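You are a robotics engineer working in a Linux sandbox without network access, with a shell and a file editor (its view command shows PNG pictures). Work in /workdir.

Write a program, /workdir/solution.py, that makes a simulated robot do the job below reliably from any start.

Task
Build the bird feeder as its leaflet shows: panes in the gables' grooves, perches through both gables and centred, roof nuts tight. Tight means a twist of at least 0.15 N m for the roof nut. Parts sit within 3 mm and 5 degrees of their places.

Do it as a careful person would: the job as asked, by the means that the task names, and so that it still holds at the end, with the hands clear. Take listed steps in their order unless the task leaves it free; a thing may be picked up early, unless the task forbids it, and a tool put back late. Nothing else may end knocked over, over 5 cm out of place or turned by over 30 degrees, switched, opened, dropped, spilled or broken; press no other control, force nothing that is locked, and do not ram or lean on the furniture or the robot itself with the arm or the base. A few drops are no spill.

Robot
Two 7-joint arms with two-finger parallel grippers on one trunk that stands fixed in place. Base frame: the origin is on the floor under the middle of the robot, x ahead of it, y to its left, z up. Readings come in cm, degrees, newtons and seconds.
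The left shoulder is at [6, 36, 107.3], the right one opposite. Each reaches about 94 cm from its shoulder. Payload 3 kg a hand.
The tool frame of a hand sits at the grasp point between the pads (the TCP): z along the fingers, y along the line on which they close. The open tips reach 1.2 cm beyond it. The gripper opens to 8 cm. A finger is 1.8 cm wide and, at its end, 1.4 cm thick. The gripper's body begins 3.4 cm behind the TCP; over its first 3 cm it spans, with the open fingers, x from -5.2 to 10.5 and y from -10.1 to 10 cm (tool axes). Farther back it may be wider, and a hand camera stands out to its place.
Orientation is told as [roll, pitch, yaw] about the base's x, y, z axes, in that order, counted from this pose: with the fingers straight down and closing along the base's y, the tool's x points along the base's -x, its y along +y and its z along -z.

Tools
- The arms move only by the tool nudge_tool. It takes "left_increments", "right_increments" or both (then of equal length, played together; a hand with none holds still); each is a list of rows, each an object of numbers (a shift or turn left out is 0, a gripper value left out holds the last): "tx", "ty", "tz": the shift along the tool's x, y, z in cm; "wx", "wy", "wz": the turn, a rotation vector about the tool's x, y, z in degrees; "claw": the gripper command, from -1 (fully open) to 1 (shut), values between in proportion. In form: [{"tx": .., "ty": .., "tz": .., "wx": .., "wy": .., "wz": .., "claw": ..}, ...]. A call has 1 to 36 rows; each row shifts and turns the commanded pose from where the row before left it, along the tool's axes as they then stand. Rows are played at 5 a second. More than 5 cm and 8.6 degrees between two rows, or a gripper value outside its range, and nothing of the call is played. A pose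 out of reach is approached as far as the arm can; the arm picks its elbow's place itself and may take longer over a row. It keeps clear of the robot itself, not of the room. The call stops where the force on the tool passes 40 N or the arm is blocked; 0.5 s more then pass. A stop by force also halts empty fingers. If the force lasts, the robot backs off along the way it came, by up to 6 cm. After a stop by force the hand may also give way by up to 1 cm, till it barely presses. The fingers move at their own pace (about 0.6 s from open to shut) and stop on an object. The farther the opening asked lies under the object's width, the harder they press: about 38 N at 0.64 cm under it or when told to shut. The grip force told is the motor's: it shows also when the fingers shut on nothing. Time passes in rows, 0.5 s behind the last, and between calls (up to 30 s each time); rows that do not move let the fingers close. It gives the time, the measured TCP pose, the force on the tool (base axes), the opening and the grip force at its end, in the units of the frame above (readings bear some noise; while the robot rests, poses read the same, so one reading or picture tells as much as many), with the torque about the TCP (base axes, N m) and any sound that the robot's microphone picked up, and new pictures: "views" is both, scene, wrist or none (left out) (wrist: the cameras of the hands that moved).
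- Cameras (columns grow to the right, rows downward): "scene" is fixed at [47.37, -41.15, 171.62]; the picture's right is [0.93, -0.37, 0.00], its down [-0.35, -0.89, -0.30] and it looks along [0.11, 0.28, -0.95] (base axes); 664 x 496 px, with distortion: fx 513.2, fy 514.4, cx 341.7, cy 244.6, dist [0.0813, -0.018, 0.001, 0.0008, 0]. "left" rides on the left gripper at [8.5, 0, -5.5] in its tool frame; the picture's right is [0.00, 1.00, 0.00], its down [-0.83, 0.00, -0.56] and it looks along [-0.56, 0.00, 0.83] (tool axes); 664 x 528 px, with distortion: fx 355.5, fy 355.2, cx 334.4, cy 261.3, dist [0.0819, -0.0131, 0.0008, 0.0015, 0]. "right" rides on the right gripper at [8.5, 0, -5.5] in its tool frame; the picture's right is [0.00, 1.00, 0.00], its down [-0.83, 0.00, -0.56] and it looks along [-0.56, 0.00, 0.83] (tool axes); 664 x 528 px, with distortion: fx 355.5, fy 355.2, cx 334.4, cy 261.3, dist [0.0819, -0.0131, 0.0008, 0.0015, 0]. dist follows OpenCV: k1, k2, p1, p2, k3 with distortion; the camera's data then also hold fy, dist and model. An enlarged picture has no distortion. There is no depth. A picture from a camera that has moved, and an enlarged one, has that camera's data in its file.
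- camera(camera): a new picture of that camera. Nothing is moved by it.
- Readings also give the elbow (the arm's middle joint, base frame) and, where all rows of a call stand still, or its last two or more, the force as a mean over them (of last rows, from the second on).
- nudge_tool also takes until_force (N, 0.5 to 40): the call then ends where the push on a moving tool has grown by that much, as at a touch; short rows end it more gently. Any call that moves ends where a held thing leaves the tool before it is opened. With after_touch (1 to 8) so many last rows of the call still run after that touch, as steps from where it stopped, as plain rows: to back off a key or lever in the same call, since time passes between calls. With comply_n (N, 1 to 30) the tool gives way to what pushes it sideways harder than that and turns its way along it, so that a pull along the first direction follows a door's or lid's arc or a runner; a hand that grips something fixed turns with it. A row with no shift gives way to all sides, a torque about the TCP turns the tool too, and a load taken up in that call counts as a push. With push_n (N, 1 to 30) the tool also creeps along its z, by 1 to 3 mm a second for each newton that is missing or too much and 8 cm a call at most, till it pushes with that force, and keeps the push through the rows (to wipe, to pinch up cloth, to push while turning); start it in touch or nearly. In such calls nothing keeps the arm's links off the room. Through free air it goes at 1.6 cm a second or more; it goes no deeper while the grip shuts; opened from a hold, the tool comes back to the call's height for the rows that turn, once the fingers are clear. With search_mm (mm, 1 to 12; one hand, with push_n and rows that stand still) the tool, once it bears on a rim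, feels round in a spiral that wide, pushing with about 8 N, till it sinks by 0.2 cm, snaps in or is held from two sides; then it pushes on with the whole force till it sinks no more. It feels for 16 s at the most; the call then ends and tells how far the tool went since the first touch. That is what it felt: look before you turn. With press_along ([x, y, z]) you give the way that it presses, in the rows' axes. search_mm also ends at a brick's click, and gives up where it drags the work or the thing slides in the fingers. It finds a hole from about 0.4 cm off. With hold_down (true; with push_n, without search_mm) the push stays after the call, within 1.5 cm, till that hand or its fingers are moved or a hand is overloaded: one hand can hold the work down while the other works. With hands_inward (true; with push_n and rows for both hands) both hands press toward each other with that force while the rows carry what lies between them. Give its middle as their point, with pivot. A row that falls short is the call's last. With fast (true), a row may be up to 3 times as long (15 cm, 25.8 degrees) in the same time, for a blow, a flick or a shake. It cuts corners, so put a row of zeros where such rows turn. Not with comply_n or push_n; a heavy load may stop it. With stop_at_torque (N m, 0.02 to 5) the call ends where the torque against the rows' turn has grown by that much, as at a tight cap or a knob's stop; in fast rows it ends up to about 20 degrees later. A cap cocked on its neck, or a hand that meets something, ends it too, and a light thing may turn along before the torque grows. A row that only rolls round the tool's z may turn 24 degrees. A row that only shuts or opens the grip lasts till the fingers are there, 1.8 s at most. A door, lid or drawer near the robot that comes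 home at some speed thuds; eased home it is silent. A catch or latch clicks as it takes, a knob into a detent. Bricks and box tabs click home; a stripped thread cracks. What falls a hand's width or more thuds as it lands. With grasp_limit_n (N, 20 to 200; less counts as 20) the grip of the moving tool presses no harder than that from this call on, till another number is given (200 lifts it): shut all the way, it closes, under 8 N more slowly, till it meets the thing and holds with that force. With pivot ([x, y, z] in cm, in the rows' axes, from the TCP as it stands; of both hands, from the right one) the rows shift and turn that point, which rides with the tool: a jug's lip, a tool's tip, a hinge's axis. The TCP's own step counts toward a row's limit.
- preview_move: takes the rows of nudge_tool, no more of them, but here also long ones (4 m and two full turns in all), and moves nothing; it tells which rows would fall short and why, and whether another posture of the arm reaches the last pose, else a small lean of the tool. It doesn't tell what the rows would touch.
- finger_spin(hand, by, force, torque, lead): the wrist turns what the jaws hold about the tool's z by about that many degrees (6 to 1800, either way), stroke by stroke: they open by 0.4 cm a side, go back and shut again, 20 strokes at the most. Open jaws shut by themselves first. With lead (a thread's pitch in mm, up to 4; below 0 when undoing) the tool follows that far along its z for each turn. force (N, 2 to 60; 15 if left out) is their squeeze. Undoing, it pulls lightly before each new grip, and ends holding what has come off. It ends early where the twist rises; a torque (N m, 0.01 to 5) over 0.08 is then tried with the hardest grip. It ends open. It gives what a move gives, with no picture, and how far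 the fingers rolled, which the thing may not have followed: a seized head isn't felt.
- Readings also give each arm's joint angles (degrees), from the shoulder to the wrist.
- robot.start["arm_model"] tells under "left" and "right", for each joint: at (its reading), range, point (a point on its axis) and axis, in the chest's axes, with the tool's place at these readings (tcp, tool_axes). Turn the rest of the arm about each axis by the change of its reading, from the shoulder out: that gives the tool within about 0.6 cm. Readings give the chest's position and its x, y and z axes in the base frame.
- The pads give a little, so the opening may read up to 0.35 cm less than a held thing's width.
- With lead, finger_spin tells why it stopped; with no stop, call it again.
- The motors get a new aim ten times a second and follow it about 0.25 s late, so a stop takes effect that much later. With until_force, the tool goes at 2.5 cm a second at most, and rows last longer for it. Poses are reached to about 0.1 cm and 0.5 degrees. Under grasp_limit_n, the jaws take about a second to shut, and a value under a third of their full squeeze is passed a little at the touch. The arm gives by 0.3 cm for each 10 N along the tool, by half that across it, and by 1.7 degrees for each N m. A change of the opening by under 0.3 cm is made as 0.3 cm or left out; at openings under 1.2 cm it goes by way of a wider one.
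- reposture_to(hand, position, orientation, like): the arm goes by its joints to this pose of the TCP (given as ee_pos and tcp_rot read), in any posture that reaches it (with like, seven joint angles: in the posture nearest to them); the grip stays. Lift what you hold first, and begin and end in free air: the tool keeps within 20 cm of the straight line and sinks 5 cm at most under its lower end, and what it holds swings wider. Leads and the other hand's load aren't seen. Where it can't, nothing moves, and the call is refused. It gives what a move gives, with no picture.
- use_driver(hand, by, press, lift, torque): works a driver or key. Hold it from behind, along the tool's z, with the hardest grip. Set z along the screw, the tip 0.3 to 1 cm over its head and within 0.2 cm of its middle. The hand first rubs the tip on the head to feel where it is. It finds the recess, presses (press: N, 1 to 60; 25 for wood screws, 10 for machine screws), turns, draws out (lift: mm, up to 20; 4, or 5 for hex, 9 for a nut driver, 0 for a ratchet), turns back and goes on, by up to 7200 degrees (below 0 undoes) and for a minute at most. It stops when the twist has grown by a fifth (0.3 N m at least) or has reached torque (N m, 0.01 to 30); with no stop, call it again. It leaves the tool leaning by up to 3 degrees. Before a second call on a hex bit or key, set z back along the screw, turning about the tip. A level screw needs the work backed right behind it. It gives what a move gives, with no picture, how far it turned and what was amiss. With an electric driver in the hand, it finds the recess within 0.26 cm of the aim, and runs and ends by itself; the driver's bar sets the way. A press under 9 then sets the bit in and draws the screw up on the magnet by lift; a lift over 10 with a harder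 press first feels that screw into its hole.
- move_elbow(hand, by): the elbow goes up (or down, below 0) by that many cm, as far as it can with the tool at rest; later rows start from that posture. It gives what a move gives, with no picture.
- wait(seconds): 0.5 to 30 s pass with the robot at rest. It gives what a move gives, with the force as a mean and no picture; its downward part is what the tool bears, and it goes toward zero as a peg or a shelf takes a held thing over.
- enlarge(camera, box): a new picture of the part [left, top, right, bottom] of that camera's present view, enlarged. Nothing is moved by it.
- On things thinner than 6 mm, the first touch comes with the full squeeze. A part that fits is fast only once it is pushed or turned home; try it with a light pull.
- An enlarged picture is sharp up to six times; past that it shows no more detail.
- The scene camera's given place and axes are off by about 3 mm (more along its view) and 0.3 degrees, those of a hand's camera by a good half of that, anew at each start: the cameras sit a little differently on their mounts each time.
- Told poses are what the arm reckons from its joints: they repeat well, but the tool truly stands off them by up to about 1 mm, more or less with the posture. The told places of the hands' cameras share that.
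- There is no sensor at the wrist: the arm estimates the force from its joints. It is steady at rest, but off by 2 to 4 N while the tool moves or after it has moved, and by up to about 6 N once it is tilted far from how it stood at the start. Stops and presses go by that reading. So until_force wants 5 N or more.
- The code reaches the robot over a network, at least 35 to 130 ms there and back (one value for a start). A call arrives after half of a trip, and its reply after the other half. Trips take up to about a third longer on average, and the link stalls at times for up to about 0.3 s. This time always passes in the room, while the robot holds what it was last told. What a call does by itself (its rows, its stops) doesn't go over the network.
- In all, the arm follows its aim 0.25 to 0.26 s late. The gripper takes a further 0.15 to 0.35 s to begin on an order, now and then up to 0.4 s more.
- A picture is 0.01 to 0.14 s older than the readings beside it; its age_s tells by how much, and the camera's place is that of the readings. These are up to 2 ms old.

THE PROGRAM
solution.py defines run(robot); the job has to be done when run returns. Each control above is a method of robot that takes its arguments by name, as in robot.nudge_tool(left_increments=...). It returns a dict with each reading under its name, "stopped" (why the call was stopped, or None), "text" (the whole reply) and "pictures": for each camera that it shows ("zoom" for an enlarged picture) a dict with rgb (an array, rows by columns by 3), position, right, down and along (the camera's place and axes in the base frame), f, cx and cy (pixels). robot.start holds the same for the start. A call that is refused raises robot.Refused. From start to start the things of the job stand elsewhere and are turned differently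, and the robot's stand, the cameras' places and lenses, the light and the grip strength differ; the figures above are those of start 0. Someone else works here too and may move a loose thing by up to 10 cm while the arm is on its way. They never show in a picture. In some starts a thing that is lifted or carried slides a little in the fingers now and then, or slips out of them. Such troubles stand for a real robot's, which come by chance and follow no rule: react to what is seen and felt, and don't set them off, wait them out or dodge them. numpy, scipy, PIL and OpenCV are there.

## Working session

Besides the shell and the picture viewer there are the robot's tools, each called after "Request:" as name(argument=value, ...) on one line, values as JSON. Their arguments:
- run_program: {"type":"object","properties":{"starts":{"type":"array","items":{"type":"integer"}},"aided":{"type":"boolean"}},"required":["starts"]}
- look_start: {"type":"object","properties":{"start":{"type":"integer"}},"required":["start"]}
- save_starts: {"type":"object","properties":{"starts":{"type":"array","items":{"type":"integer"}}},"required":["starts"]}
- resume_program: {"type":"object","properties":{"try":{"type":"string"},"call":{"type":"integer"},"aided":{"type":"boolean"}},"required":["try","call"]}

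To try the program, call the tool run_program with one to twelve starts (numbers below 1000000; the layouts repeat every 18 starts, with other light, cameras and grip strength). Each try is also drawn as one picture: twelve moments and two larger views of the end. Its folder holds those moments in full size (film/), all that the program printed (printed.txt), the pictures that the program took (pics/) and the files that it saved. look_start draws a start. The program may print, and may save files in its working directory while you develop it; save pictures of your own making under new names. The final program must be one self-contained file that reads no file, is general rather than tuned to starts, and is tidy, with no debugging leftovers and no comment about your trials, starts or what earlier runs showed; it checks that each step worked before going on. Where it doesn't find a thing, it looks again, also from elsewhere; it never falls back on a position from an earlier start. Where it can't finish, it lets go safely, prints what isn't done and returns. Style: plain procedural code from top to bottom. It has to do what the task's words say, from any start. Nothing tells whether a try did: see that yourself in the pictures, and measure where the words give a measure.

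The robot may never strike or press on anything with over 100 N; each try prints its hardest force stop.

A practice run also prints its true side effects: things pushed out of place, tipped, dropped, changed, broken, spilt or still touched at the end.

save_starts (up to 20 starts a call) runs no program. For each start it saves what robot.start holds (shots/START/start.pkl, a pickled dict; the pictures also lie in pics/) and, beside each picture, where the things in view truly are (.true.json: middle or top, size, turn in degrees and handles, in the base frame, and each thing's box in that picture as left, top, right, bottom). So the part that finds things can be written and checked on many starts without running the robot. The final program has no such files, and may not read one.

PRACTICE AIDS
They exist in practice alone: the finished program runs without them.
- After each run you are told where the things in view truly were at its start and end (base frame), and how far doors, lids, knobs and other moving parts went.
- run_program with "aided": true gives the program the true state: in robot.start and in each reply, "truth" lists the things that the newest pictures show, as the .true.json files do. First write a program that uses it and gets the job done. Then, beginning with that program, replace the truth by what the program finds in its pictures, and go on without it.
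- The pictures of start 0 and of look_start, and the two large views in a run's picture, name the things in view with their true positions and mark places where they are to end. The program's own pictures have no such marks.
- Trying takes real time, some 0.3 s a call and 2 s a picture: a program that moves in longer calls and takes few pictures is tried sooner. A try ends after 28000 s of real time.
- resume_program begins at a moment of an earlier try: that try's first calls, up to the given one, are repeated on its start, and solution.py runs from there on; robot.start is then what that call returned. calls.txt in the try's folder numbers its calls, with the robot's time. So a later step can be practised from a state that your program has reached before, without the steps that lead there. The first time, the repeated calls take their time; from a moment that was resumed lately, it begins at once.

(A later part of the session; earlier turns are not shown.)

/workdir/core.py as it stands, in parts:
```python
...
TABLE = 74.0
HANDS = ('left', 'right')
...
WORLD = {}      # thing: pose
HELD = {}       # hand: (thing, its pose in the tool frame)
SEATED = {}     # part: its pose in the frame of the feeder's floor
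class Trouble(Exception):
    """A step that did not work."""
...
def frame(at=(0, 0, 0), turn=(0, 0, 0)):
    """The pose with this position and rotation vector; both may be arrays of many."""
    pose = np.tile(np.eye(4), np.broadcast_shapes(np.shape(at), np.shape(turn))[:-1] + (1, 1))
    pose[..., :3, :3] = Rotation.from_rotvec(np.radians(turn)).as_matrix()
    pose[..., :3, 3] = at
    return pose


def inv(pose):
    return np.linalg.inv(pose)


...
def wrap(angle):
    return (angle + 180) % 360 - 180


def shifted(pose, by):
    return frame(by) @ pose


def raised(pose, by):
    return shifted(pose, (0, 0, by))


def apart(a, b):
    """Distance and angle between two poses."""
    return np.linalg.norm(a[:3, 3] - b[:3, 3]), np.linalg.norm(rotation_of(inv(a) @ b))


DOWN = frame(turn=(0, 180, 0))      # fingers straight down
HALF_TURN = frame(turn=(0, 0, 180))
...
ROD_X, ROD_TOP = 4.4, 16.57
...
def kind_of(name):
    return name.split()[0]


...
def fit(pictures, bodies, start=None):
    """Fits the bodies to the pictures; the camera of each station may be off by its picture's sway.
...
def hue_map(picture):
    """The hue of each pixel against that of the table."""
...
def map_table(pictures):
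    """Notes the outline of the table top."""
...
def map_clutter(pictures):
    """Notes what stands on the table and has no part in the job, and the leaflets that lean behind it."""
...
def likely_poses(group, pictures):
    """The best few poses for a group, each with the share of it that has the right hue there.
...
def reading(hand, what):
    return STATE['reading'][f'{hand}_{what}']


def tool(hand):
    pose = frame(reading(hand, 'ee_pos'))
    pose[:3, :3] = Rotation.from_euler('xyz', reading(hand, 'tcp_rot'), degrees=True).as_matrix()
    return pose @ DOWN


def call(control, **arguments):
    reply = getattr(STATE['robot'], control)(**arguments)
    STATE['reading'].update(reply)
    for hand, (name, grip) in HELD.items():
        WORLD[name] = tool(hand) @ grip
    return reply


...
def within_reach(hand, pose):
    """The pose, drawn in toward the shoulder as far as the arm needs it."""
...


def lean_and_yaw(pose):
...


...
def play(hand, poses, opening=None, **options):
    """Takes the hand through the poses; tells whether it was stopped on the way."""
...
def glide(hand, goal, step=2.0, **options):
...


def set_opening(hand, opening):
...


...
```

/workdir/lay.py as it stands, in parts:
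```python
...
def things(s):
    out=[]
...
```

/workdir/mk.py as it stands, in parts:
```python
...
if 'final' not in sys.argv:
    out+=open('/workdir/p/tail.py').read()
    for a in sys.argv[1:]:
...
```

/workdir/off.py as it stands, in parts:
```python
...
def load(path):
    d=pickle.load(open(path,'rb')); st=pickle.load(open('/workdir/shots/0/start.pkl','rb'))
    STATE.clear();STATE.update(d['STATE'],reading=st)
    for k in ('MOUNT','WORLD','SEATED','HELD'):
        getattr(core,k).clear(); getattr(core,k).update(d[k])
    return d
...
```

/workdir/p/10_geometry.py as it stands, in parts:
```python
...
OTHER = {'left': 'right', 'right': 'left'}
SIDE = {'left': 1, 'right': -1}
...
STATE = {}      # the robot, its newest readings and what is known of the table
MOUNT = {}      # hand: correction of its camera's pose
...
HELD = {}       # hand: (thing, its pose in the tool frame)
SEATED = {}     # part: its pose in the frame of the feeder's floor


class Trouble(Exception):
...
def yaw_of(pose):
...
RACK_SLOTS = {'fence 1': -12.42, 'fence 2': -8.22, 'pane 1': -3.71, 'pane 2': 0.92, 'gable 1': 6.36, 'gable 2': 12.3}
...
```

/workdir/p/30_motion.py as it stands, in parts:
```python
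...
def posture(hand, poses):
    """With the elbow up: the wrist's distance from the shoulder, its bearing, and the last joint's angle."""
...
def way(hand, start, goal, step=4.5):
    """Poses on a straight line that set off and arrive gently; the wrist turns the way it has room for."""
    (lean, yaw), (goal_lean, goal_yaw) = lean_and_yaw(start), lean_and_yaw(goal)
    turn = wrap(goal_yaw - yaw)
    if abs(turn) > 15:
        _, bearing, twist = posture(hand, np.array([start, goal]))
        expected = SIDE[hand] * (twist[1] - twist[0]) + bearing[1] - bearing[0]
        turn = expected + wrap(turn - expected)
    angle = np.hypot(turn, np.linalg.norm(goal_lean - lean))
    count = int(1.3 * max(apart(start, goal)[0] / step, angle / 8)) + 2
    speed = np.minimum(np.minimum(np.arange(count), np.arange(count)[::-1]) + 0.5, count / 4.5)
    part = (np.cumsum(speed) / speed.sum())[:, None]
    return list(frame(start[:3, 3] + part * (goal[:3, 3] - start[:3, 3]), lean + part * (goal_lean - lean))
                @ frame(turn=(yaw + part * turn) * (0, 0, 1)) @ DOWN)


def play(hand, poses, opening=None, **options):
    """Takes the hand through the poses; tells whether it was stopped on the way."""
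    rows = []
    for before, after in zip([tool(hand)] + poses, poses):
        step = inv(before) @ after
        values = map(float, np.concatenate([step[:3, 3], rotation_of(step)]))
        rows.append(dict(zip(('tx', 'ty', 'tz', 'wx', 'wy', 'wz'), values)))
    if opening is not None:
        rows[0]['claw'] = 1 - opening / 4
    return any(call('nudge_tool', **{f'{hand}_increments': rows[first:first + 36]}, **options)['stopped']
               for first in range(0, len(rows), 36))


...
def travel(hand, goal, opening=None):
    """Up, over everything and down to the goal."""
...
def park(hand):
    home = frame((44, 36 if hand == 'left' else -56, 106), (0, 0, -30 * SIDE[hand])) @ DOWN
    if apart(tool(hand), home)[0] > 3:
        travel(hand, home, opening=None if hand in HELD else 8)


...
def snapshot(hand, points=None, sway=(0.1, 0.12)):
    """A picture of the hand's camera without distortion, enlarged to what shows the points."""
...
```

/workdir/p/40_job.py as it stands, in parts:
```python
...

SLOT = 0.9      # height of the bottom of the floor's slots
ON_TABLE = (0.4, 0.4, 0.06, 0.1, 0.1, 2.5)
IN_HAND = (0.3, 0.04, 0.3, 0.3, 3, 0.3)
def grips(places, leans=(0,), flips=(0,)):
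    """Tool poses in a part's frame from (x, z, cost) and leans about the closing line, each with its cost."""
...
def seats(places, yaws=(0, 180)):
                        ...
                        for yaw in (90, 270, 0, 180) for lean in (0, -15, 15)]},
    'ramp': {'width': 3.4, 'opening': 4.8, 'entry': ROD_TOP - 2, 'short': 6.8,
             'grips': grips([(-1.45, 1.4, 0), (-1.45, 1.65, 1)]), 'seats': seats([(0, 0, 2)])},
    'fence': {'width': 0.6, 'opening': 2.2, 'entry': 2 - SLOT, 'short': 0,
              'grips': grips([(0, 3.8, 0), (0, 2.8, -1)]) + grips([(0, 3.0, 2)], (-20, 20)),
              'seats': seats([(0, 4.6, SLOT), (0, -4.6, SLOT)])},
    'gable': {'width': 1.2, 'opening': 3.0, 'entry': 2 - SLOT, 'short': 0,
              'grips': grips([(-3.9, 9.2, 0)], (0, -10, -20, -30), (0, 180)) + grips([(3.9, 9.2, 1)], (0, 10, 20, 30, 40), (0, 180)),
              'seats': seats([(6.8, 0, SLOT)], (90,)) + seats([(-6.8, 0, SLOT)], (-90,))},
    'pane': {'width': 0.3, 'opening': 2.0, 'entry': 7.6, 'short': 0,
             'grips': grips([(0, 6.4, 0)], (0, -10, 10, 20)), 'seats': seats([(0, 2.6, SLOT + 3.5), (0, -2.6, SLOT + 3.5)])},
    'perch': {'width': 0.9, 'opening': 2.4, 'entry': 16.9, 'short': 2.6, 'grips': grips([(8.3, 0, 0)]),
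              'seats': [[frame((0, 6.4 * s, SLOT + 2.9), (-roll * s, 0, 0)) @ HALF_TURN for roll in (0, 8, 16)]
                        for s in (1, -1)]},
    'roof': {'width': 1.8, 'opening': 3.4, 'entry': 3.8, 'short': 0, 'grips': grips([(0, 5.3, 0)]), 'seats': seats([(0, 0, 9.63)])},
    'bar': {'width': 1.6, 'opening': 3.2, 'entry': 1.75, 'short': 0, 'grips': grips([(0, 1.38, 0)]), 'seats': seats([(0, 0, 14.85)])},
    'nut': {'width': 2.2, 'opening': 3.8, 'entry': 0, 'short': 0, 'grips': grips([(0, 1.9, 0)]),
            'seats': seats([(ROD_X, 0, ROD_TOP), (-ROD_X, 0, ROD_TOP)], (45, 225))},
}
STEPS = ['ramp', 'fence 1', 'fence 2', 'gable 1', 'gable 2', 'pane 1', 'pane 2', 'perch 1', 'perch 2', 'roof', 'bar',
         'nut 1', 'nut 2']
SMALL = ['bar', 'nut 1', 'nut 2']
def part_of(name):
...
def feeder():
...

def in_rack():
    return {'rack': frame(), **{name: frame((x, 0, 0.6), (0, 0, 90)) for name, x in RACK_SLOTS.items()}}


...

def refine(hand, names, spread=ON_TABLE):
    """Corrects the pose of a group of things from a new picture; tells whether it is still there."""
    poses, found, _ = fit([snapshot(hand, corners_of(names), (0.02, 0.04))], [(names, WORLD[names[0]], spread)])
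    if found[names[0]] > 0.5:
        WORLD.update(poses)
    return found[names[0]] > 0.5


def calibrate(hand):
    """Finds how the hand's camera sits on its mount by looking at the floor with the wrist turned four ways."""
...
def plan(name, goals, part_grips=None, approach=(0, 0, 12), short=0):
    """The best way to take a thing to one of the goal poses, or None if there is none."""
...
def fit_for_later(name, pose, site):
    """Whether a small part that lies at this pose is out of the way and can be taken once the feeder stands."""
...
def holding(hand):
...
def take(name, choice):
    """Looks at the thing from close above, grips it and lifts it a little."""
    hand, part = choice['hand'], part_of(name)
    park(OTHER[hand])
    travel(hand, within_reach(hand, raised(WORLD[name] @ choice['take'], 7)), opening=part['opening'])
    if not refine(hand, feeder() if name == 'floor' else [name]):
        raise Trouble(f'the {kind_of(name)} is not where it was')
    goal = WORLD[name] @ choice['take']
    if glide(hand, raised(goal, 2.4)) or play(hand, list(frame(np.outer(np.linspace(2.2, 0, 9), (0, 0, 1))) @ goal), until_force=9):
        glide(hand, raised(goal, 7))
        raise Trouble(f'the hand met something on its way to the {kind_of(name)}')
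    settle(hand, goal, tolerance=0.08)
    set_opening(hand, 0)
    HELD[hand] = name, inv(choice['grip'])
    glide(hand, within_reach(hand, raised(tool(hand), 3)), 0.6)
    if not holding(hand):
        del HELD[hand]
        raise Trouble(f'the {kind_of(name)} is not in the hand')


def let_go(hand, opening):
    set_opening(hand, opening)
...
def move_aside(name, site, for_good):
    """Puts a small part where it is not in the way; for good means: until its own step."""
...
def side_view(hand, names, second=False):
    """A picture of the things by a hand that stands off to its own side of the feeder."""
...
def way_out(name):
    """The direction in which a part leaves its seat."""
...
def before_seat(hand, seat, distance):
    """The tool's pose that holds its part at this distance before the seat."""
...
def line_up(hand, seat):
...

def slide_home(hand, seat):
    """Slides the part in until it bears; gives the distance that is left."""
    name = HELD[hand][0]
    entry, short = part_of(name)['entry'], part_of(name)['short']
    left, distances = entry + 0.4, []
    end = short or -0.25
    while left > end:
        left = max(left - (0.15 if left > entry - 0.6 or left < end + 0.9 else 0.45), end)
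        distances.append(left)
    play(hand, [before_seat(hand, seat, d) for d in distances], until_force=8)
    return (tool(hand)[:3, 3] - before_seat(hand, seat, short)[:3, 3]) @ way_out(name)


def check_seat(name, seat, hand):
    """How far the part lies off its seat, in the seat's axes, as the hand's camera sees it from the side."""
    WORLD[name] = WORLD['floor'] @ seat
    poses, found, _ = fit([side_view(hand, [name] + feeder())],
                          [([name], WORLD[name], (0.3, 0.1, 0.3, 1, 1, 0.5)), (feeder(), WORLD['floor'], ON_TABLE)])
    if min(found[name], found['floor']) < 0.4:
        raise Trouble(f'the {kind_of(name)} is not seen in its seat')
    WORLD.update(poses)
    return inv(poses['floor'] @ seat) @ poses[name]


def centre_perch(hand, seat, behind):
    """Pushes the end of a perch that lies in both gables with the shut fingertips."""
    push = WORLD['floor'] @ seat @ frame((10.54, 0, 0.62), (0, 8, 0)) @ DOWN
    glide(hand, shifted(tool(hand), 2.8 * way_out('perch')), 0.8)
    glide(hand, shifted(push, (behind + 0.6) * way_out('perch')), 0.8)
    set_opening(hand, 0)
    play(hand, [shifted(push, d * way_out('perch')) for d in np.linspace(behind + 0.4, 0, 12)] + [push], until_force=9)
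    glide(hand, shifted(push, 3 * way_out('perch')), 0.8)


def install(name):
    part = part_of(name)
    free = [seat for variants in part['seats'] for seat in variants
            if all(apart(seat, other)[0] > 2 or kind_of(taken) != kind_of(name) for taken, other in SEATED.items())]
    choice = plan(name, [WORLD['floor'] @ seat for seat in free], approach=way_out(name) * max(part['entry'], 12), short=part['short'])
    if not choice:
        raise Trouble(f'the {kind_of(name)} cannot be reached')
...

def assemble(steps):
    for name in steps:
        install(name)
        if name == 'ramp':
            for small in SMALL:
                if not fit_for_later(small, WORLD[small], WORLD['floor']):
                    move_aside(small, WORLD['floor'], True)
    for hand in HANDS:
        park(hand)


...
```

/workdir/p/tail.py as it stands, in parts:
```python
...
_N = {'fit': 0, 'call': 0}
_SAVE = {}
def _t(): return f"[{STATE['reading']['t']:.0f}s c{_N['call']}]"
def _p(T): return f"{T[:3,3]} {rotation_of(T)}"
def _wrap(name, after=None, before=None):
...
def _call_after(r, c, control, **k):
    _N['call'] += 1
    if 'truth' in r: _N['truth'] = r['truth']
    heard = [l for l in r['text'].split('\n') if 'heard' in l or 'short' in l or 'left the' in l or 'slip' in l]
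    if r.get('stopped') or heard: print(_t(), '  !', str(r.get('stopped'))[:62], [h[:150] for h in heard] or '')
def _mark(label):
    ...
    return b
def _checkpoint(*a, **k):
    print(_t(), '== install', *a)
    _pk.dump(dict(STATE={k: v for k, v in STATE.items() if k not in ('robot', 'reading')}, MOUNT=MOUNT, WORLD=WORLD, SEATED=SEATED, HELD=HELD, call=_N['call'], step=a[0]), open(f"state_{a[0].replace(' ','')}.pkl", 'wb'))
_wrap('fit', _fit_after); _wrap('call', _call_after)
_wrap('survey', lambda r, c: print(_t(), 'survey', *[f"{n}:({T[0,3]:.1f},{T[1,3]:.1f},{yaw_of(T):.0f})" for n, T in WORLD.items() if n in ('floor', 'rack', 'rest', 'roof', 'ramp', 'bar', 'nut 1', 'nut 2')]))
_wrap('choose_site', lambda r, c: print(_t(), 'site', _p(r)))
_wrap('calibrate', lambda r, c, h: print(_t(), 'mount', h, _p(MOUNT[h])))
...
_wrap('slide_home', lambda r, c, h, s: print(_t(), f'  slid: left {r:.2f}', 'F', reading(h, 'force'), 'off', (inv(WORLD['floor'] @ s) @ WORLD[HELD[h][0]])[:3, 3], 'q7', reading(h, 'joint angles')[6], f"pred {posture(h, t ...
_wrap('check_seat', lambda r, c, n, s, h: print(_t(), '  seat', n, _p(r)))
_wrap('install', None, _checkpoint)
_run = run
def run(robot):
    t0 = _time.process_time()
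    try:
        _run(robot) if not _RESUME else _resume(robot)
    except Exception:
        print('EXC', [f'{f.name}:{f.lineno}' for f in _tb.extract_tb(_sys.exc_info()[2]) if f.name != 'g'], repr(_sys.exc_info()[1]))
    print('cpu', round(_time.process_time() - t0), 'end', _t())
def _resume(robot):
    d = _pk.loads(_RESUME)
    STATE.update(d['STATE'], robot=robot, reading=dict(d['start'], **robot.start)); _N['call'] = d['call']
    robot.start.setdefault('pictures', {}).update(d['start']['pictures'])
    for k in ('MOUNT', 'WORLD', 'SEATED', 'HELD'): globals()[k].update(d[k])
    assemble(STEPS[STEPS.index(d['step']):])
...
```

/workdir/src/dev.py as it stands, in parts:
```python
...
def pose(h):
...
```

```bash
cd /workdir && python - <<'EOF'
s=open('p/40_job.py').read()
a=s.index("def slide_home(hand, seat):")
s=s[:a]+'''def slide_home(hand, seat):
    """Slides the part in until it bears; gives the distance that is left."""
    name = HELD[hand][0]
    entry, short = part_of(name)['entry'], part_of(name)['short']
    step = entry - THREAD_LENGTH if kind_of(name) in ('ramp', 'roof', 'bar') else np.inf
    left, end, poses = entry + 0.4, short or -0.25, []
    while left > end:
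        circle = np.zeros(3)
        if abs(left - step) < 0.16:     # small circles ease the holes over the step below the rods' threads
            left, angle = left - 0.006, 0.7 * len(poses)
            circle = (0.09 + 0.03 * np.sin(angle / 2.5)) * np.array([np.cos(angle), np.sin(angle), 0])
        else:
            left -= 0.14 if left > entry - 1.4 or left < end + 0.9 else 0.45
        poses.append(shifted(before_seat(hand, seat, max(left, end)), circle))
    play(hand, poses, until_force=8)
    return (tool(hand)[:3, 3] - before_seat(hand, seat, short)[:3, 3]) @ way_out(name)


def off_seat(name, seat):
    """How far a part lies off its seat, in the seat's axes, as both hands' cameras see it from the sides."""
    WORLD[name] = WORLD['floor'] @ seat
    pictures = [side_view(hand, [name] + feeder()) for hand in sorted(HANDS, key=lambda h: reading(h, 'ee_pos')[2])]
    poses, found, _ = fit(pictures, [([name], WORLD[name], (0.3, 0.1, 0.3, 1, 1, 0.5)), (feeder(), WORLD['floor'], ON_TABLE)])
    if min(found[name], found['floor']) < 0.4:
        raise Trouble(f'the {kind_of(name)} is not seen in its seat')
    WORLD.update(poses)
    return inv(poses['floor'] @ seat) @ poses[name]


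def centre_perch(hand, seat, behind):
    """Pushes the end of a perch that lies in both gables with the shut fingertips."""
    push = WORLD['floor'] @ seat @ frame((10.54, 0, 0.54), (0, 8, 0)) @ DOWN
    glide(hand, shifted(tool(hand), 2.8 * way_out('perch')), 0.8)
    glide(hand, shifted(push, (behind + 0.6) * way_out('perch')), 0.8)
    set_opening(hand, 0)
    play(hand, [shifted(push, d * way_out('perch')) for d in np.linspace(behind + 0.4, 0, 16)] + [push], until_force=9)
    glide(hand, shifted(push, 3 * way_out('perch')), 0.8)


def roll(hand, angle, sink=0.0, **options):
    """Turns the hand about its fingers, clockwise as seen from above; tells whether it was stopped."""
    count = int(abs(angle) / (8 if sink else 22)) + 1
    rows = [{'wz': float(angle / count), 'tz': sink / count}] * count
    return bool(call('nudge_tool', **{f'{hand}_increments': rows}, **options)['stopped'])


def grip_anew(hand, pose):
    """Opens the fingers a little, turns back to the pose and shuts them on the nut again."""
    set_opening(hand, 3.0)
    roll(hand, wrap(lean_and_yaw(tool(hand))[1] - lean_and_yaw(pose)[1]))
    play(hand, [pose] * 2)
    set_opening(hand, 0)


def screw_on(hand, seat):
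    """Runs the nut down its thread in strokes that keep the fingers off the hanger's loop, and tightens it."""
    play(hand, [before_seat(hand, seat, -depth) for depth in np.arange(0.28, 0.56, 0.04)], until_force=5)
    top, home = (before_seat(hand, seat, -depth) for depth in (THREAD_START, ROD_TOP - BAR_TOP))
    top, home = (frame(pose[:3, 3], (0, 0, lean_and_yaw(pose)[1])) @ DOWN for pose in (top, home))
    for stroke in range(1, 17):
        roll(hand, STROKE, stop_at_torque=0.45)
        grip_anew(hand, raised(top, -PITCH * stroke * STROKE / 360))
    tighten(hand, home)


def tighten(hand, pose):
    """Turns until trial twists keep meeting more than the tight torque; pressing down keeps the feeder from turning."""
    tight = 0
    for _ in range(32):
        tight = tight + 1 if roll(hand, 10, 0.01, stop_at_torque=TIGHT + 0.02) else max(tight - 2, 0)
        play(hand, [raised(tool(hand), -0.2)])
        roll(hand, 60, 0.25, stop_at_torque=0.45)
        if tight == 4:
            return
        grip_anew(hand, pose)
    raise Trouble('the nut does not get tight')


def install(name):
    part = part_of(name)
    free = [seat for variants in part['seats'] for seat in variants
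            if all(apart(seat, other)[0] > 2 or kind_of(taken) != kind_of(name) for taken, other in SEATED.items())]
    choice = plan(name, [WORLD['floor'] @ seat for seat in free], approach=way_out(name) * max(part['entry'], 12), short=part['short'])
    if not choice:
        raise Trouble(f'the {kind_of(name)} cannot be reached')
    hand, seat = choice['hand'], free[choice['goal']]
    take(name, choice)
    for _ in range(4):
        line_up(hand, seat)
        if slide_home(hand, seat) < 0.17:
            break
        glide(hand, before_seat(hand, seat, part['entry'] + 1.2), 0.8)
    else:
        raise Trouble(f'the {kind_of(name)} does not go in')
    if kind_of(name) == 'nut':
        screw_on(hand, seat)
    let_go(hand, part['opening'])
    if kind_of(name) == 'perch':
        centre_perch(hand, seat, part['short'])
    else:
        glide(hand, within_reach(hand, raised(tool(hand), max(TABLE + 21 - reading(hand, 'ee_pos')[2], 4))), 1.5)
    seat = raised(seat, -part.get('sinks', 0))
    off_seat(name, seat)
    SEATED[name] = seat
    WORLD[name] = WORLD['floor'] @ seat


'''+s[s.index("def assemble(steps):"):]
s=s.replace("""SLOT = 0.9      # height of the bottom of the floor's slots
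""","""TIGHT = 0.15            # N m
PITCH, STROKE = 0.1, 110
BAR_TOP = 15.6
THREAD_START, THREAD_LENGTH = 0.36, 1.35    # below a rod's tip: where a nut takes, and where the shank begins
""")
a=s.index("    'ramp': {'width'"); b=s.index("STEPS = [")
s=s[:a]+'''    'ramp': {'width': 3.4, 'opening': 4.8, 'entry': ROD_TOP - 2, 'short': 6.8,
             'grips': grips([(-1.45, 1.4, 0), (-1.45, 1.65, 1)]), 'seats': seats([(0, 0, 2)])},
    'fence': {'width': 0.6, 'opening': 2.2, 'entry': 1.2, 'short': 0,
              'grips': grips([(0, 3.8, 0), (0, 2.8, -1)]), 'seats': seats([(0, 4.6, 0.8), (0, -4.6, 0.8)])},
    'gable': {'width': 1.2, 'opening': 3.0, 'entry': 1.1, 'short': 0,
              'grips': grips([(-3.9, 9.2, 0)], (0, -10, -20, -30), (0, 180)) + grips([(3.9, 9.2, 1)], (0, 10, 20, 30, 40), (0, 180)),
              'seats': seats([(6.8, 0, 0.9)], (90,)) + seats([(-6.8, 0, 0.9)], (-90,))},
    'pane': {'width': 0.3, 'opening': 2.0, 'entry': 7.6, 'short': 0,
             'grips': grips([(0, 6.4, 0)], (0, -10, 10, 20)), 'seats': seats([(0, 2.6, 4.38), (0, -2.6, 4.38)])},
    'perch': {'width': 0.9, 'opening': 2.4, 'entry': 16.9, 'short': 2.6, 'sinks': 0.08, 'grips': grips([(8.3, 0, 0)]),
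              'seats': [[frame((0, 6.4 * s, 3.78), (-roll * s, 0, 0)) @ HALF_TURN for roll in (0, 8, 16)] for s in (1, -1)]},
    'roof': {'width': 1.8, 'opening': 3.4, 'entry': 3.8, 'short': 0, 'grips': grips([(0, 5.3, 0)]), 'seats': seats([(0, 0, 9.6)])},
    'bar': {'width': 1.6, 'opening': 3.2, 'entry': ROD_TOP - 14.8, 'short': 0,
            'grips': grips([(0, 1.38, 0)]), 'seats': seats([(0, 0, 14.8)])},
    'nut': {'width': 2.2, 'opening': 3.8, 'entry': 0, 'short': 0, 'sinks': ROD_TOP - BAR_TOP,
            'grips': grips([(0, 1.9, 0)]), 'seats': seats([(ROD_X, 0, ROD_TOP), (-ROD_X, 0, ROD_TOP)], (STROKE / 2,))},
}
'''+s[b:]
s=s.replace("frame((x, 0, 0.6), (0, 0, 90))","frame((x, 0, 0.68 if 'gable' in name else 0.6), (0, 0, 90))")
open('p/40_job.py','w').write(s)
s=open('p/tail.py').read()
s=s.replace("_wrap('check_seat', lambda r, c, n, s, h:","_wrap('off_seat', lambda r, c, n, s:")
s=s.replace("""    if r.get('stopped') or heard:""","""    if k.get('stop_at_torque') and not heard:
        h = 'left' if 'left_increments' in k else 'right'
        _N['spin'] = _N.get('spin', '') + (('T' if r['stopped'] else '.') if k['stop_at_torque'] < 0.3 else ('S' if r['stopped'] else '-'))
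    elif (r.get('stopped') and not k.get('until_force')) or heard:""")
s=s.replace("_wrap('install', None, _checkpoint)","_wrap('install', None, _checkpoint)\n_wrap('tighten', lambda r, c, h, p: print(_t(), '  tight', _N.pop('spin'), reading(h, 'ee_pos')))")
open('p/tail.py','w').write(s)
EOF
python mk.py
```

```text
1235 lines
```

Request:
run_program(starts=[37])

```text
start 37: the program ran to its end; ended at 630 s after 273 calls; force stops 0; side effects: none; picture: runs/019_start37/film.png
truly, at the start (base frame, cm): feeder floor middle [68.6, -11.9, 82.3], turned 175.0 degrees; gable middle [72.0, 7.4, 80.6], turned -13.0 degrees; seed fence middle [53.7, 11.6, 76.2], turned -103.0 degrees; window pane middle [62.2, 9.7, 78.1], turned -103.0 degrees; perch middle [54.4, -39.1, 75.6], turned -92.0 degrees; gable middle [77.8, 6.1, 80.6], turned -13.0 degrees; seed fence middle [57.8, 10.7, 76.2], turned -103.0 degrees; window pane middle [66.7, 8.6, 78.1], turned -103.0 degrees; perch middle [58.6, -39.3, 75.6], turned -92.0 degrees; seed ramp middle [63.9, -35.1, 75.0], turned -90.0 degrees; roof middle [75.4, -36.7, 76.6], turned -87.0 degrees; hanger bar middle [53.7, -11.2, 76.0], turned -109.0 degrees; roof nut middle [76.7, -21.2, 74.9], turned 7.0 degrees; roof nut middle [49.9, -39.2, 74.9], turned -13.0 degrees; board rack middle [65.8, 8.8, 75.5], turned -103.0 degrees; dowel rest middle [56.5, -39.2, 74.8], turned -92.0 degrees
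truly, at the end (base frame, cm): feeder floor middle [58.0, -13.9, 82.3], turned -180.0 degrees; gable middle [51.2, -13.9, 80.8], turned -180.0 degrees; seed fence middle [58.0, -9.3, 76.4], turned 0.0 degrees; window pane middle [58.0, -11.2, 81.9], turned 0.0 degrees; perch middle [58.0, -7.5, 77.7], turned 0.0 degrees; gable middle [64.8, -13.8, 80.8], turned 0.0 degrees; seed fence middle [58.0, -18.5, 76.4], turned 0.0 degrees; window pane middle [58.0, -16.4, 81.9], turned 0.0 degrees; perch middle [57.9, -20.3, 77.7], turned 0.0 degrees; seed ramp middle [58.0, -13.8, 77.0], turned -180.0 degrees; roof middle [77.3, -43.7, 76.6], turned -87.0 degrees; hanger bar middle [64.9, -49.0, 76.0], turned -90.0 degrees; roof nut middle [76.7, -21.2, 74.9], turned 7.0 degrees; roof nut middle [49.9, -39.2, 74.9], turned -13.0 degrees; dowel rest middle [56.5, -39.2, 74.8], turned -92.0 degrees; apricot jam jar middle [58.5, -58.0, 77.3], turned -86.0 degrees
0.19] sway 0.01/0.02
[451s c195]   took pane 2 gap 0.24 19.9
[461s c199]   fit27 pane 2 q0.77 d[-0.01  0.   -0.02] [1.12 0.12 0.09] | floor q0.81 d[-0.02  0.04  0.03] [-0.02  0.11 -0.01] sway 0.00/0.04 0.03/0.11
[474s c203]   slid: left 0.09 F [-0.7, 3.2, 6.9] off [ 0.02 -0.09  0.09] q7 48.5 pred 46
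[483s c208]   fit28 pane 2 q0.84 d[0.   0.03 0.06] [-0.44 -0.02  0.  ] | floor q0.78 d[ 0.05 -0.01  0.  ] [ 0.02 -0.07 -0.  ] sway 0.02/0.12 0.04/0.07
[483s c208]   seat pane 2 [-0.04  0.04  0.06] [-0.45  0.06  0.01]
[483s c208] == install perch 1
[483s c208] take perch 1 right cost 3.4 grip [8.3 0.  0. ] lean/yaw [-0. -0. -0.] 88.0 stretch/q7 [ 41.4 -82.2]
[491s c211]   fit29 perch 1 q1.00 d[ 0.23 -0.07 -0.01] [ 0.    0.   -0.13] sway 0.00/0.00
[504s c218]   took perch 1 gap 0.79 19.8
[517s c224]   fit30 perch 1 q0.89 d[-0.01 -0.01 -0.2 ] [ 0.   -2.98  0.01] | floor q0.77 d[-0.04  0.02 -0.05] [-0.01 -0.05 -0.03] sway 0.01/0.00 0.04/0.07 0.07/0.03
[528s c232]   fit31 perch 1 q0.86 d[ 0.01 -0.02  0.  ] [-0.01 -0.05  0.05] | floor q0.78 d[ 0.   -0.04 -0.01] [-0.02 -0.   -0.03] sway 0.00/0.00 0.03/0.08 0.07/0.03
[546s c237]   slid: left 0.05 F [-2.2, -1.4, -1.2] off [ 2.65 -0.09 -0.01] q7 -115.1 pred -120
[566s c247]   fit32 perch 1 q0.79 d[-0.05 -0.01  0.01] [ 0.   -0.2  -0.54] | floor q0.67 d[0.04 0.   0.01] [ 0.02 -0.02 -0.08] sway 0.05/0.10 0.04/0.03
[566s c247]   seat perch 1 [ 0.   -0.01  0.  ] [ 0.02 -0.2  -0.46]
[566s c247] == install perch 2
[566s c247] take perch 2 right cost 4.1 grip [8.3 0.  0. ] lean/yaw [-0. -0. -0.] 88.0 stretch/q7 [ 45.5 -82.8]
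[574s c250]   fit33 perch 2 q1.00 d[ 0.27 -0.06 -0.  ] [ 0.   -0.   -0.12] sway 0.00/0.00
[582s c254]   took perch 2 gap 0.81 20.2
[595s c260]   fit34 perch 2 q0.95 d[ 0.02 -0.01 -0.06] [ 0.   -0.1  -0.03] | floor q0.72 d[-0.03 -0.01  0.01] [-0.03 -0.   -0.01] sway 0.00/0.00 0.05/0.07 0.05/0.03
[612s c265]   slid: left 0.03 F [0.4, -1.4, -1.8] off [2.63 0.04 0.03] q7 -183.6 pred -194
[629s c272]   ! None ['right hand out of reach, approached as far as the arm can: row 19 (row 19: joint 7 at its end (1 is at the shoulder); short by 0.4 cm and 3.0 degrees)']
[630s c273]   ! None ['right hand out of reach, approached as far as the arm can: row 1 (row 1: joint 7 at its end (1 is at the shoulder); short by 0.8 cm and 7.0 degrees)']
EXC ['run:1299', 'run:1234', 'assemble:1219', 'install:1212', 'off_seat:1131', 'side_view:1069', 'travel:701'] Trouble('the right hand did not get to its goal')
cpu 56 end [630s c273]
```

```bash
cd /workdir && python - <<'EOF'
s=open('p/30_motion.py').read()
s=s.replace("""        _, bearing, twist = posture(hand, np.array([start, goal]))
        expected = SIDE[hand] * (twist[1] - twist[0]) + bearing[1] - bearing[0]
""","""        _, bearing, twist = posture(hand, np.array([start, goal]))
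        expected = SIDE[hand] * (twist[1] - reading(hand, 'joint angles')[6]) + bearing[1] - bearing[0]
""")
s=s.replace("""    if opening is not None:
        rows[0]""","""    if opening is not None and hand not in HELD:
        rows[0]""")
s=s.replace("travel(hand, home, opening=None if hand in HELD else 8)","travel(hand, home, opening=8)")
open('p/30_motion.py','w').write(s)

s=open('p/40_job.py').read()
a=s.index("def in_rack():"); b=s.index("def refine(")
s=s[:a]+'''def groups():
    """What is to be seen on the table: each group maps names to poses in the frame of its first member."""
    rack = {name: frame((x, 0, 0.68 if 'gable' in name else 0.6), (0, 0, 90)) for name, x in RACK_SLOTS.items()}
    rest = {'perch 1': frame((0, 2.1, 1.61)), 'perch 2': frame((0, -2.1, 1.61))}
    stored = [{holder: frame(), **{name: place for name, place in places.items() if name not in TAKEN}}
              for holder, places in (('rack', rack), ('rest', rest))]
    away = list(SEATED) + [name for name, _ in HELD.values()] + [name for group in stored for name in group]
    single = [{name: frame()} for name in sorted(STEPS, key=lambda name: name != 'roof') if name not in away]
    return stored + [{'floor': frame(), **SEATED}] * ('floor' not in away) + single


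def overview(places):
    """Pictures of the table from high above, one for each (hand, x, y)."""
    pictures = []
    for hand, x, y in places:
        if abs(reading(OTHER[hand], 'ee_pos')[1] - y) < 38:
            park(OTHER[hand])
        travel(hand, frame((x, y, 114), (0, 12, 0)) @ DOWN, opening=8)
        pictures.append(snapshot(hand))
        pictures[-1]['hue'] = hue_map(pictures[-1])
    return pictures


def try_pose(group, pose, pictures):
    """Fits a group near a pose; gives the share of its edges that was found and the poses of all things."""
    start = {**WORLD, **{name: pose @ place for name, place in group.items()}}
    poses, found, _ = fit(pictures, [(list(group), pose, (0.5, 0.5, 0.03, 0.05, 0.05, 3))], start)
    return np.mean(list(found.values())), poses


def still_there(group, pictures):
    """Whether the pictures show a group where it was last seen; its poses are brought up to date."""
    last = WORLD.get(next(iter(group)))
    if last is None:
        return False
    share, poses = try_pose(group, frame((*last[:2, 3], TABLE), (0, 0, yaw_of(last))) @ group.get('lying', frame()), pictures)
    if share > 0.52:
        WORLD.update(poses)
    return share > 0.52


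def find(group, pictures):
    """Looks for a group all over the table and notes its poses; tells whether it was found."""
    for name in group:
        WORLD.pop(name, None)
    best, result = 0, None
    for colour, pose in likely_poses(group, pictures):
        if all(apart(pose, other)[0] > 1.5 for other in WORLD.values()):
            share, poses = try_pose(group, pose, pictures)
            if share > 0.52 and share * (0.5 + colour) > best:
                best, result = share * (0.5 + colour), poses
    WORLD.update(result or {})
    return result is not None


OVERVIEWS = [[('left', 60, 8), ('right', 60, -36)], [('right', 64, -16)], [('left', 52, -4), ('right', 66, -46)]]


def survey():
    """Checks that everything lies where it was last seen, and looks for what does not."""
    first = overview(OVERVIEWS[0])
    if 'top' not in STATE:
        map_table(first)
    missing = [group for group in groups() if not still_there(group, first)]
    missing = [group for group in missing if not find(group, first)]
    for places in OVERVIEWS[1:]:
        if missing:
            pictures = overview(places)
            missing = [group for group in missing if not find(group, pictures)]
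    if missing:
        raise Trouble('not found: ' + ', '.join(next(iter(group)) for group in missing))
    map_clutter(first)


'''.replace(" @ group.get('lying', frame())","")+s[b:]
s=s.replace("""    HELD[hand] = name, inv(choice['grip'])
    glide(hand, within_reach(hand, raised(tool(hand), 3)), 0.6)
    if not holding(hand):
        del HELD[hand]
        raise Trouble(f'the {kind_of(name)} is not in the hand')
""","""    HELD[hand] = name, inv(choice['grip'])
    if not holding(hand):
        raise Trouble(f'the {kind_of(name)} is not in the hand')
    TAKEN.add(name)
    glide(hand, within_reach(hand, raised(tool(hand), 3)), 0.6)
    if not holding(hand):
        raise Trouble(f'the {kind_of(name)} slipped out of the hand')
""")
a=s.index("def install(name):")
s=s[:a]+'''def fetch(name):
    """Takes a part with a grip that suits one of its free seats, and notes that seat."""
    part = part_of(name)
    free = [seat for variants in part['seats'] for seat in variants
            if all(apart(seat, other)[0] > 2 or kind_of(taken) != kind_of(name) for taken, other in SEATED.items())]
    choice = plan(name, [WORLD['floor'] @ seat for seat in free], approach=way_out(name) * max(part['entry'], 12), short=part['short'])
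    if not choice:
        raise Trouble(f'the {kind_of(name)} cannot be reached')
    STATE['hand'], STATE['seat'] = choice['hand'], free[choice['goal']]
    take(name, choice)


def insert(name):
    """Brings the held part into its seat and lets go of it."""
    part, hand, seat = part_of(name), STATE['hand'], STATE['seat']
    park(OTHER[hand]) if abs(reading(OTHER[hand], 'ee_pos')[1] - WORLD['floor'][1, 3]) < 25 else None
    for _ in range(4):
        line_up(hand, seat)
        if slide_home(hand, seat) < 0.17:
            break
        glide(hand, before_seat(hand, seat, part['entry'] + 1.2), 0.8)
    else:
        raise Trouble(f'the {kind_of(name)} does not go in')
    if kind_of(name) == 'nut':
        screw_on(hand, seat)
    let_go(hand, part['opening'])
    SEATED[name] = raised(seat, -part.get('sinks', 0))
    WORLD[name] = WORLD['floor'] @ SEATED[name]
    if kind_of(name) == 'perch':
        centre_perch(hand, SEATED[name], part['short'])
    else:
        glide(hand, within_reach(hand, raised(tool(hand), max(TABLE + 21 - reading(hand, 'ee_pos')[2], 4))), 1.5)


def install(name):
    if name not in SEATED:
        if not HELD:
            if 'ramp' in SEATED:
                for small in SMALL:
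                    if small not in SEATED and small != name and not fit_for_later(small, WORLD[small], WORLD['floor']):
                        move_aside(small, WORLD['floor'], True)
            fetch(name)
        insert(name)
    off_seat(name, SEATED[name])
    WORLD[name] = WORLD['floor'] @ SEATED[name]


def recover():
    """Opens a hand that has lost its part, and lifts both hands clear."""
    for hand in HANDS:
        if hand in HELD and not holding(hand):
            del HELD[hand]
        if hand not in HELD and reading(hand, 'finger_gap') < 7:
            set_opening(hand, min(reading(hand, 'finger_gap') + 1.2, 8))


def do(step, *arguments):
    """Does a step after a look over the table; after trouble it looks again and tries once more."""
    for tries_left in range(4, -1, -1):
        try:
            survey()
            return step(*arguments)
        except (Trouble, STATE['robot'].Refused) as trouble:
            print(f'{trouble}' + '; trying again' * bool(tries_left))
            recover()
    raise Trouble('giving up')


def calibrate_both():
    for hand in HANDS:
        calibrate(hand)


def assemble(steps):
    for name in steps:
        do(install, name)
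    for hand in HANDS:
        park(hand)


def run(robot):
    STATE.update(robot=robot, reading=dict(robot.start))
    STATE['clutter'] = np.array([(x, y, 91) for x in range(46, 92, 2) for y in range(-70, 30, 2)])
    do(set_up_floor)
    do(calibrate_both)
    assemble(STEPS)
'''
open('p/40_job.py','w').write(s)
s=open('p/10_geometry.py').read()
s=s.replace("""SEATED = {}     # part: its pose in the frame of the feeder's floor
""","""SEATED = {}     # part: its pose in the frame of the feeder's floor
TAKEN = set()   # the parts that have left their first places
""")
open('p/10_geometry.py','w').write(s)

s=open('p/tail.py').read()
s=s.replace("_wrap('install', None, _checkpoint)\n","_wrap('do', None, _checkpoint)\n")
a=s.index("def _checkpoint"); b=s.index("_wrap('fit'")
s=s[:a]+'''def _checkpoint(step, *a):
    if not a: return
    print(_t(), '==', *a)
    _pk.dump(dict(STATE={k: v for k, v in STATE.items() if k not in ('robot', 'reading')}, MOUNT=MOUNT, WORLD=WORLD, SEATED=SEATED, HELD=HELD, TAKEN=TAKEN, call=_N['call'], step=a[0]), open(f"state_{a[0].replace(' ','')}.pkl", 'wb'))
'''+s[b:]
a=s.index("_wrap('survey'"); b=s.index("_wrap('choose_site'")
s=s[:a]+'''def _find_after(r, c, g, pics):
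    n = next(iter(g))
    if c is not None or not r or _N['call'] > 12:
        print(_t(), 'FIND', n, None if c is None else c[:2, 3], '->', (WORLD[n][:2, 3], round(yaw_of(WORLD[n]))) if r else None)
        _pk.dump(([{k: v for k, v in p.items() if k not in ('smooth', 'hue')} for p in pics], g, dict(WORLD), c, {k: v for k, v in STATE.items() if k not in ('robot', 'reading')}), open(f"find{_N['call']}_{n.replace(' ', '')}.pkl", 'wb'))
_wrap('find', _find_after, lambda g, p: WORLD.get(next(iter(g))))
def _still_after(r, c, g, *a):
    if 'top' in STATE: _N.setdefault('shares', {}).setdefault(kind_of(next(iter(g))), []).append(round(float(r[0]), 2))
_wrap('try_pose', _still_after)
'''+s[b:]
s=s.replace("for k in ('MOUNT', 'WORLD', 'SEATED', 'HELD'):","for k in ('MOUNT', 'WORLD', 'SEATED', 'HELD', 'TAKEN'):")
s=s.replace("    print('cpu',","""    print('shares', _N.get('shares'))
    print('\\n' * 3 + '.' * 2600 + '\\n' + '\\n'.join(_BRIEF)[-1500:])
    print('cpu',""")
s=s.replace("_SAVE = {}\n","""_BRIEF = []
import builtins as _bi
def print(*a, **k):
    line = ' '.join(map(str, a))
    if any(w in line for w in ('!', 'FIND', 'EXC', 'trying', 'giving', 'tight', 'not done', 'Not done')) and len(line) < 600: _BRIEF.append(line[:230])
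    _bi.print(*a, **k)
""")
s=s.replace("'\\n' * 3 + '.' * 2600 + '\\n' + ","' ' * 2600 + '\\n' + ")
open('p/tail.py','w').write(s)
s=open('off.py').read()
s=s.replace("'SEATED','HELD'):","'SEATED','HELD','TAKEN'):").replace("update(d[k])","update(d.get(k,{}))")
open('off.py','w').write(s)
EOF
python mk.py
```

```text
1296 lines
```

Request:
run_program(starts=[37])

```text
start 37: the program ran to its end; ended at 665 s after 269 calls; force stops 0; side effects: none; picture: runs/020_start37/film.png
truly, at the start (base frame, cm): feeder floor middle [68.6, -11.9, 82.3], turned 175.0 degrees; gable middle [72.0, 7.4, 80.6], turned -13.0 degrees; seed fence middle [53.7, 11.6, 76.2], turned -103.0 degrees; window pane middle [62.2, 9.7, 78.1], turned -103.0 degrees; perch middle [54.4, -39.1, 75.6], turned -92.0 degrees; gable middle [77.8, 6.1, 80.6], turned -13.0 degrees; seed fence middle [57.8, 10.7, 76.2], turned -103.0 degrees; window pane middle [66.7, 8.6, 78.1], turned -103.0 degrees; perch middle [58.6, -39.3, 75.6], turned -92.0 degrees; seed ramp middle [63.9, -35.1, 75.0], turned -90.0 degrees; roof middle [75.4, -36.7, 76.6], turned -87.0 degrees; hanger bar middle [53.7, -11.2, 76.0], turned -109.0 degrees; roof nut middle [76.7, -21.2, 74.9], turned 7.0 degrees; roof nut middle [49.9, -39.2, 74.9], turned -13.0 degrees; board rack middle [65.8, 8.8, 75.5], turned -103.0 degrees; dowel rest middle [56.5, -39.2, 74.8], turned -92.0 degrees
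truly, at the end (base frame, cm): feeder floor middle [58.0, -13.9, 82.3], turned 180.0 degrees; gable middle [51.2, -13.8, 80.8], turned 180.0 degrees; seed fence middle [58.1, -9.3, 76.4], turned 0.0 degrees; window pane middle [58.0, -11.2, 81.9], turned 0.0 degrees; perch middle [54.4, -39.1, 75.6], turned -92.0 degrees; gable middle [64.8, -13.9, 80.8], turned 0.0 degrees; seed fence middle [58.0, -18.5, 76.4], turned 0.0 degrees; window pane middle [67.1, 10.7, 78.1], turned -103.0 degrees; perch middle [58.6, -39.3, 75.6], turned -92.0 degrees; seed ramp middle [58.1, -13.9, 77.0], turned 180.0 degrees; roof middle [75.4, -36.7, 76.6], turned -87.0 degrees; hanger bar middle [65.0, -49.0, 76.0], turned -90.0 degrees; roof nut middle [76.7, -21.2, 74.9], turned 7.0 degrees; roof nut middle [49.9, -39.2, 74.9], turned -13.0 degrees; damson jam jar middle [68.0, -58.0, 77.3], turned -87.0 degrees; apricot jam jar middle [58.5, -58.0, 77.3], turned -86.0 degrees
                                                                                                                                                                                                                                                                                                                                                                                                                                                                                                                                                                                                                                                                                                                                                                                                                                                                                                                                                                                                                                                                                                                                                                                                                                                                                                                                                                                                                                                                          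                                                                                                                                                                                                 
[541s c220]   ! stopped in row 8 (left hand): the held thing left the tool; th ['stopped in row 8 (left hand): the held thing left the tool; the commanded pose is now the measured one']
the left hand was stopped on its way; trying again
[550s c225] FIND pane 2 [66.56  8.45] -> None
[561s c228] FIND pane 2 None -> None
[574s c233] FIND pane 2 None -> None
not found: pane 2; trying again
[581s c237] FIND pane 2 None -> None
[593s c240] FIND pane 2 None -> None
[605s c245] FIND pane 2 None -> None
not found: pane 2; trying again
[612s c249] FIND pane 2 None -> None
[623s c252] FIND pane 2 None -> None
[635s c257] FIND pane 2 None -> None
not found: pane 2; trying again
[642s c261] FIND pane 2 None -> None
[653s c264] FIND pane 2 None -> None
[665s c269] FIND pane 2 None -> None
EXC ['run:1374', 'run:1295', 'assemble:1285', 'do:1275'] Trouble('giving up')
cpu 107 end [665s c269]
```

```bash
cd /workdir && python - <<'EOF'
s=open('p/tail.py').read()
s=s.replace("""_BRIEF.append(line[:230])
    _bi.print(*a, **k)""","""_bi.print(line[:200])
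    with open('log.txt', 'a') as f: f.write(line + '\\n')""")
import re
s=s.replace("""    print(' ' * 2600 + '\\n' + '\\n'.join(_BRIEF)[-1500:])
""","")
s=s.replace("'tight', 'not done'","'tight', 'cpu', 'not done'")
s=s.replace("heard = [l for l in r['text'].split('\\n') if 'heard' in l or 'short' in l or 'left the' in l or 'slip' in l]","heard = [l for l in r['text'].split('\\n') if 'heard' in l or 'short' in l or 'slip' in l]")
s=s.replace("str(r.get('stopped'))[:62], [h[:150] for h in heard] or '')","str(r.get('stopped'))[:62], [h[-90:] for h in heard] or '', *[(reading(h, 'ee_pos'), reading(h, 'finger_gap'), HELD.get(h, '-')[0]) for h in HANDS if f'{h}_increments' in k])")
open('p/tail.py','w').write(s)
EOF
grep -n -B8 -A3 "held thing" runs/020_start37/printed.txt | cut -c1-220 | head -30; grep shares runs/020_start37/printed.txt | cut -c1-1500; sed -n 212,222p runs/020_start37/calls.txt; ls runs/020_start37/pics | tail -30 | tr '\n' ' '; grep -c . runs/020_start37/printed.txt
```

```text
60-[483s c196]   fit23 pane 1 q0.68 d[ 0.01 -0.01  0.01] [ 0.48 -0.23 -0.05] | floor q0.87 d[0.   0.   0.02] [-0.    0.06 -0.07] sway 0.00/0.03 0.01/0.16
61-[496s c200]   slid: left 0.07 F [-1.0, 2.2, 7.5] off [-0.04 -0.05  0.07] q7 64.9 pred 42
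62-[504s c205]   fit24 pane 1 q0.58 d[-0.   -0.03  0.02] [ 0.02 -0.06  0.02] | floor q0.85 d[ 0.   -0.02  0.02] [ 0.02 -0.06  0.02] sway 0.09/0.06 0.06/0.10
63-[504s c205]   seat pane 1 [ 0.  0. -0.] [-0. -0. -0.]
64-[504s c205] == pane 2
65-[515s c209] take pane 2 left cost 0.7 grip [0.  0.  6.4] lean/yaw [0. 0. 0.] -103.0 stretch/q7 [ 58.1 -78.7]
66-[526s c212]   fit25 pane 2 q0.79 d[-0.19  0.11 -0.  ] [0.01 0.   0.08] sway 0.00/0.00
67-[539s c219]   took pane 2 gap 0.26 20.2
68:[541s c220]   ! stopped in row 8 (left hand): the held thing left the tool; th ['stopped in row 8 (left hand): the held thing left the tool; the commanded pose is now the measured one']
69-the left hand was stopped on its way; trying again
70-[550s c225] FIND pane 2 [66.56  8.45] -> None
71-[561s c228] FIND pane 2 None -> None
--
81-not found: pane 2; trying again
82-[642s c261] FIND pane 2 None -> None
83-[653s c264] FIND pane 2 None -> None
84-[665s c269] FIND pane 2 None -> None
85-not found: pane 2
86-EXC ['run:1374', 'run:1295', 'assemble:1285', 'do:1275'] Trouble('giving up')
87-shares {'rack': [0.88, 0.88, 0.89, 0.9, 0.89, 0.9, 0.87, 0.88, 0.86, 0.84, 0.9, 0.94, 0.94, 0.94, 0.94], 'rest': [0.73, 0.73, 0.47, 0.75, 0.74, 0.74, 0.74, 0.73, 0.73, 0.74, 0.75, 0.73, 0.79, 0.77, 0.73], 'floor': [0.
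88-                                                                                                                                                                                                                         
89:[541s c220]   ! stopped in row 8 (left hand): the held thing left the tool; th ['stopped in row 8 (left hand): the held thing left the tool; the commanded pose is now the measured one']
90-the left hand was stopped on its way; trying again
91-[550s c225] FIND pane 2 [66.56  8.45] -> None
92-[561s c228] FIND pane 2 None -> None
shares {'rack': [0.88, 0.88, 0.89, 0.9, 0.89, 0.9, 0.87, 0.88, 0.86, 0.84, 0.9, 0.94, 0.94, 0.94, 0.94], 'rest': [0.73, 0.73, 0.47, 0.75, 0.74, 0.74, 0.74, 0.73, 0.73, 0.74, 0.75, 0.73, 0.79, 0.77, 0.73], 'floor': [0.94, 0.93, 0.93, 0.98, 0.99, 0.94, 0.94, 0.95, 0.92, 0.89, 0.83, 0.83, 0.83, 0.83, 0.83], 'roof': [0.98, 0.98, 0.98, 0.98, 0.99, 0.98, 0.99, 0.99, 0.99, 0.99, 0.99, 0.99, 0.99, 0.99, 0.99], 'ramp': [0.91, 0.91, 0.91, 0.87, 0.93], 'bar': [0.76, 0.45, 0.36, 0.8, 0.77, 0.82, 0.93, 0.78, 0.83, 0.85, 0.85, 0.83, 0.77, 0.94, 0.73], 'nut': [0.87, 0.95, 0.88, 0.95, 0.88, 0.94, 0.83, 0.93, 0.85, 0.97, 0.82, 0.93, 0.84, 0.94, 0.87, 0.94, 0.85, 0.94, 0.87, 0.93, 0.85, 0.93, 0.84, 0.94, 0.84, 0.95, 0.82], 'pane': [0.45, 0.33, 0.37, 0.31, 0.47, 0.28, 0.3, 0.06, 0.44, 0.27, 0.3, 0.35, 0.3, 0.33, 0.3, 0.29, 0.27, 0.38, 0.37, 0.3, 0.35, 0.3, 0.46, 0.28, 0.29, 0.33, 0.24, 0.21, 0.28, 0.35, 0.24, 0.29, 0.29, 0.28, 0.25, 0.38, 0.22]}
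212 526.3 s enlarge
213 528.2 s nudge_tool
214 530.6 s nudge_tool
215 532.1 s nudge_tool
216 533.7 s nudge_tool
217 535.4 s nudge_tool
218 536.6 s nudge_tool
219 538.9 s nudge_tool
220 540.9 s nudge_tool
221 541.9 s nudge_tool
222 547.1 s nudge_tool
277_zoom.json 277_zoom.png 279_zoom.json 279_zoom.png 283_zoom.json 283_zoom.png 286_zoom.json 286_zoom.png 288_zoom.json 288_zoom.png 290_zoom.json 290_zoom.png 292_zoom.json 292_zoom.png 296_zoom.json 296_zoom.png 299_zoom.json 299_zoom.png 301_zoom.json 301_zoom.png 303_zoom.json 303_zoom.png 305_zoom.json 305_zoom.png 308_zoom.json 308_zoom.png 312_zoom.json 312_zoom.png 314_zoom.json 314_zoom.png 107
```

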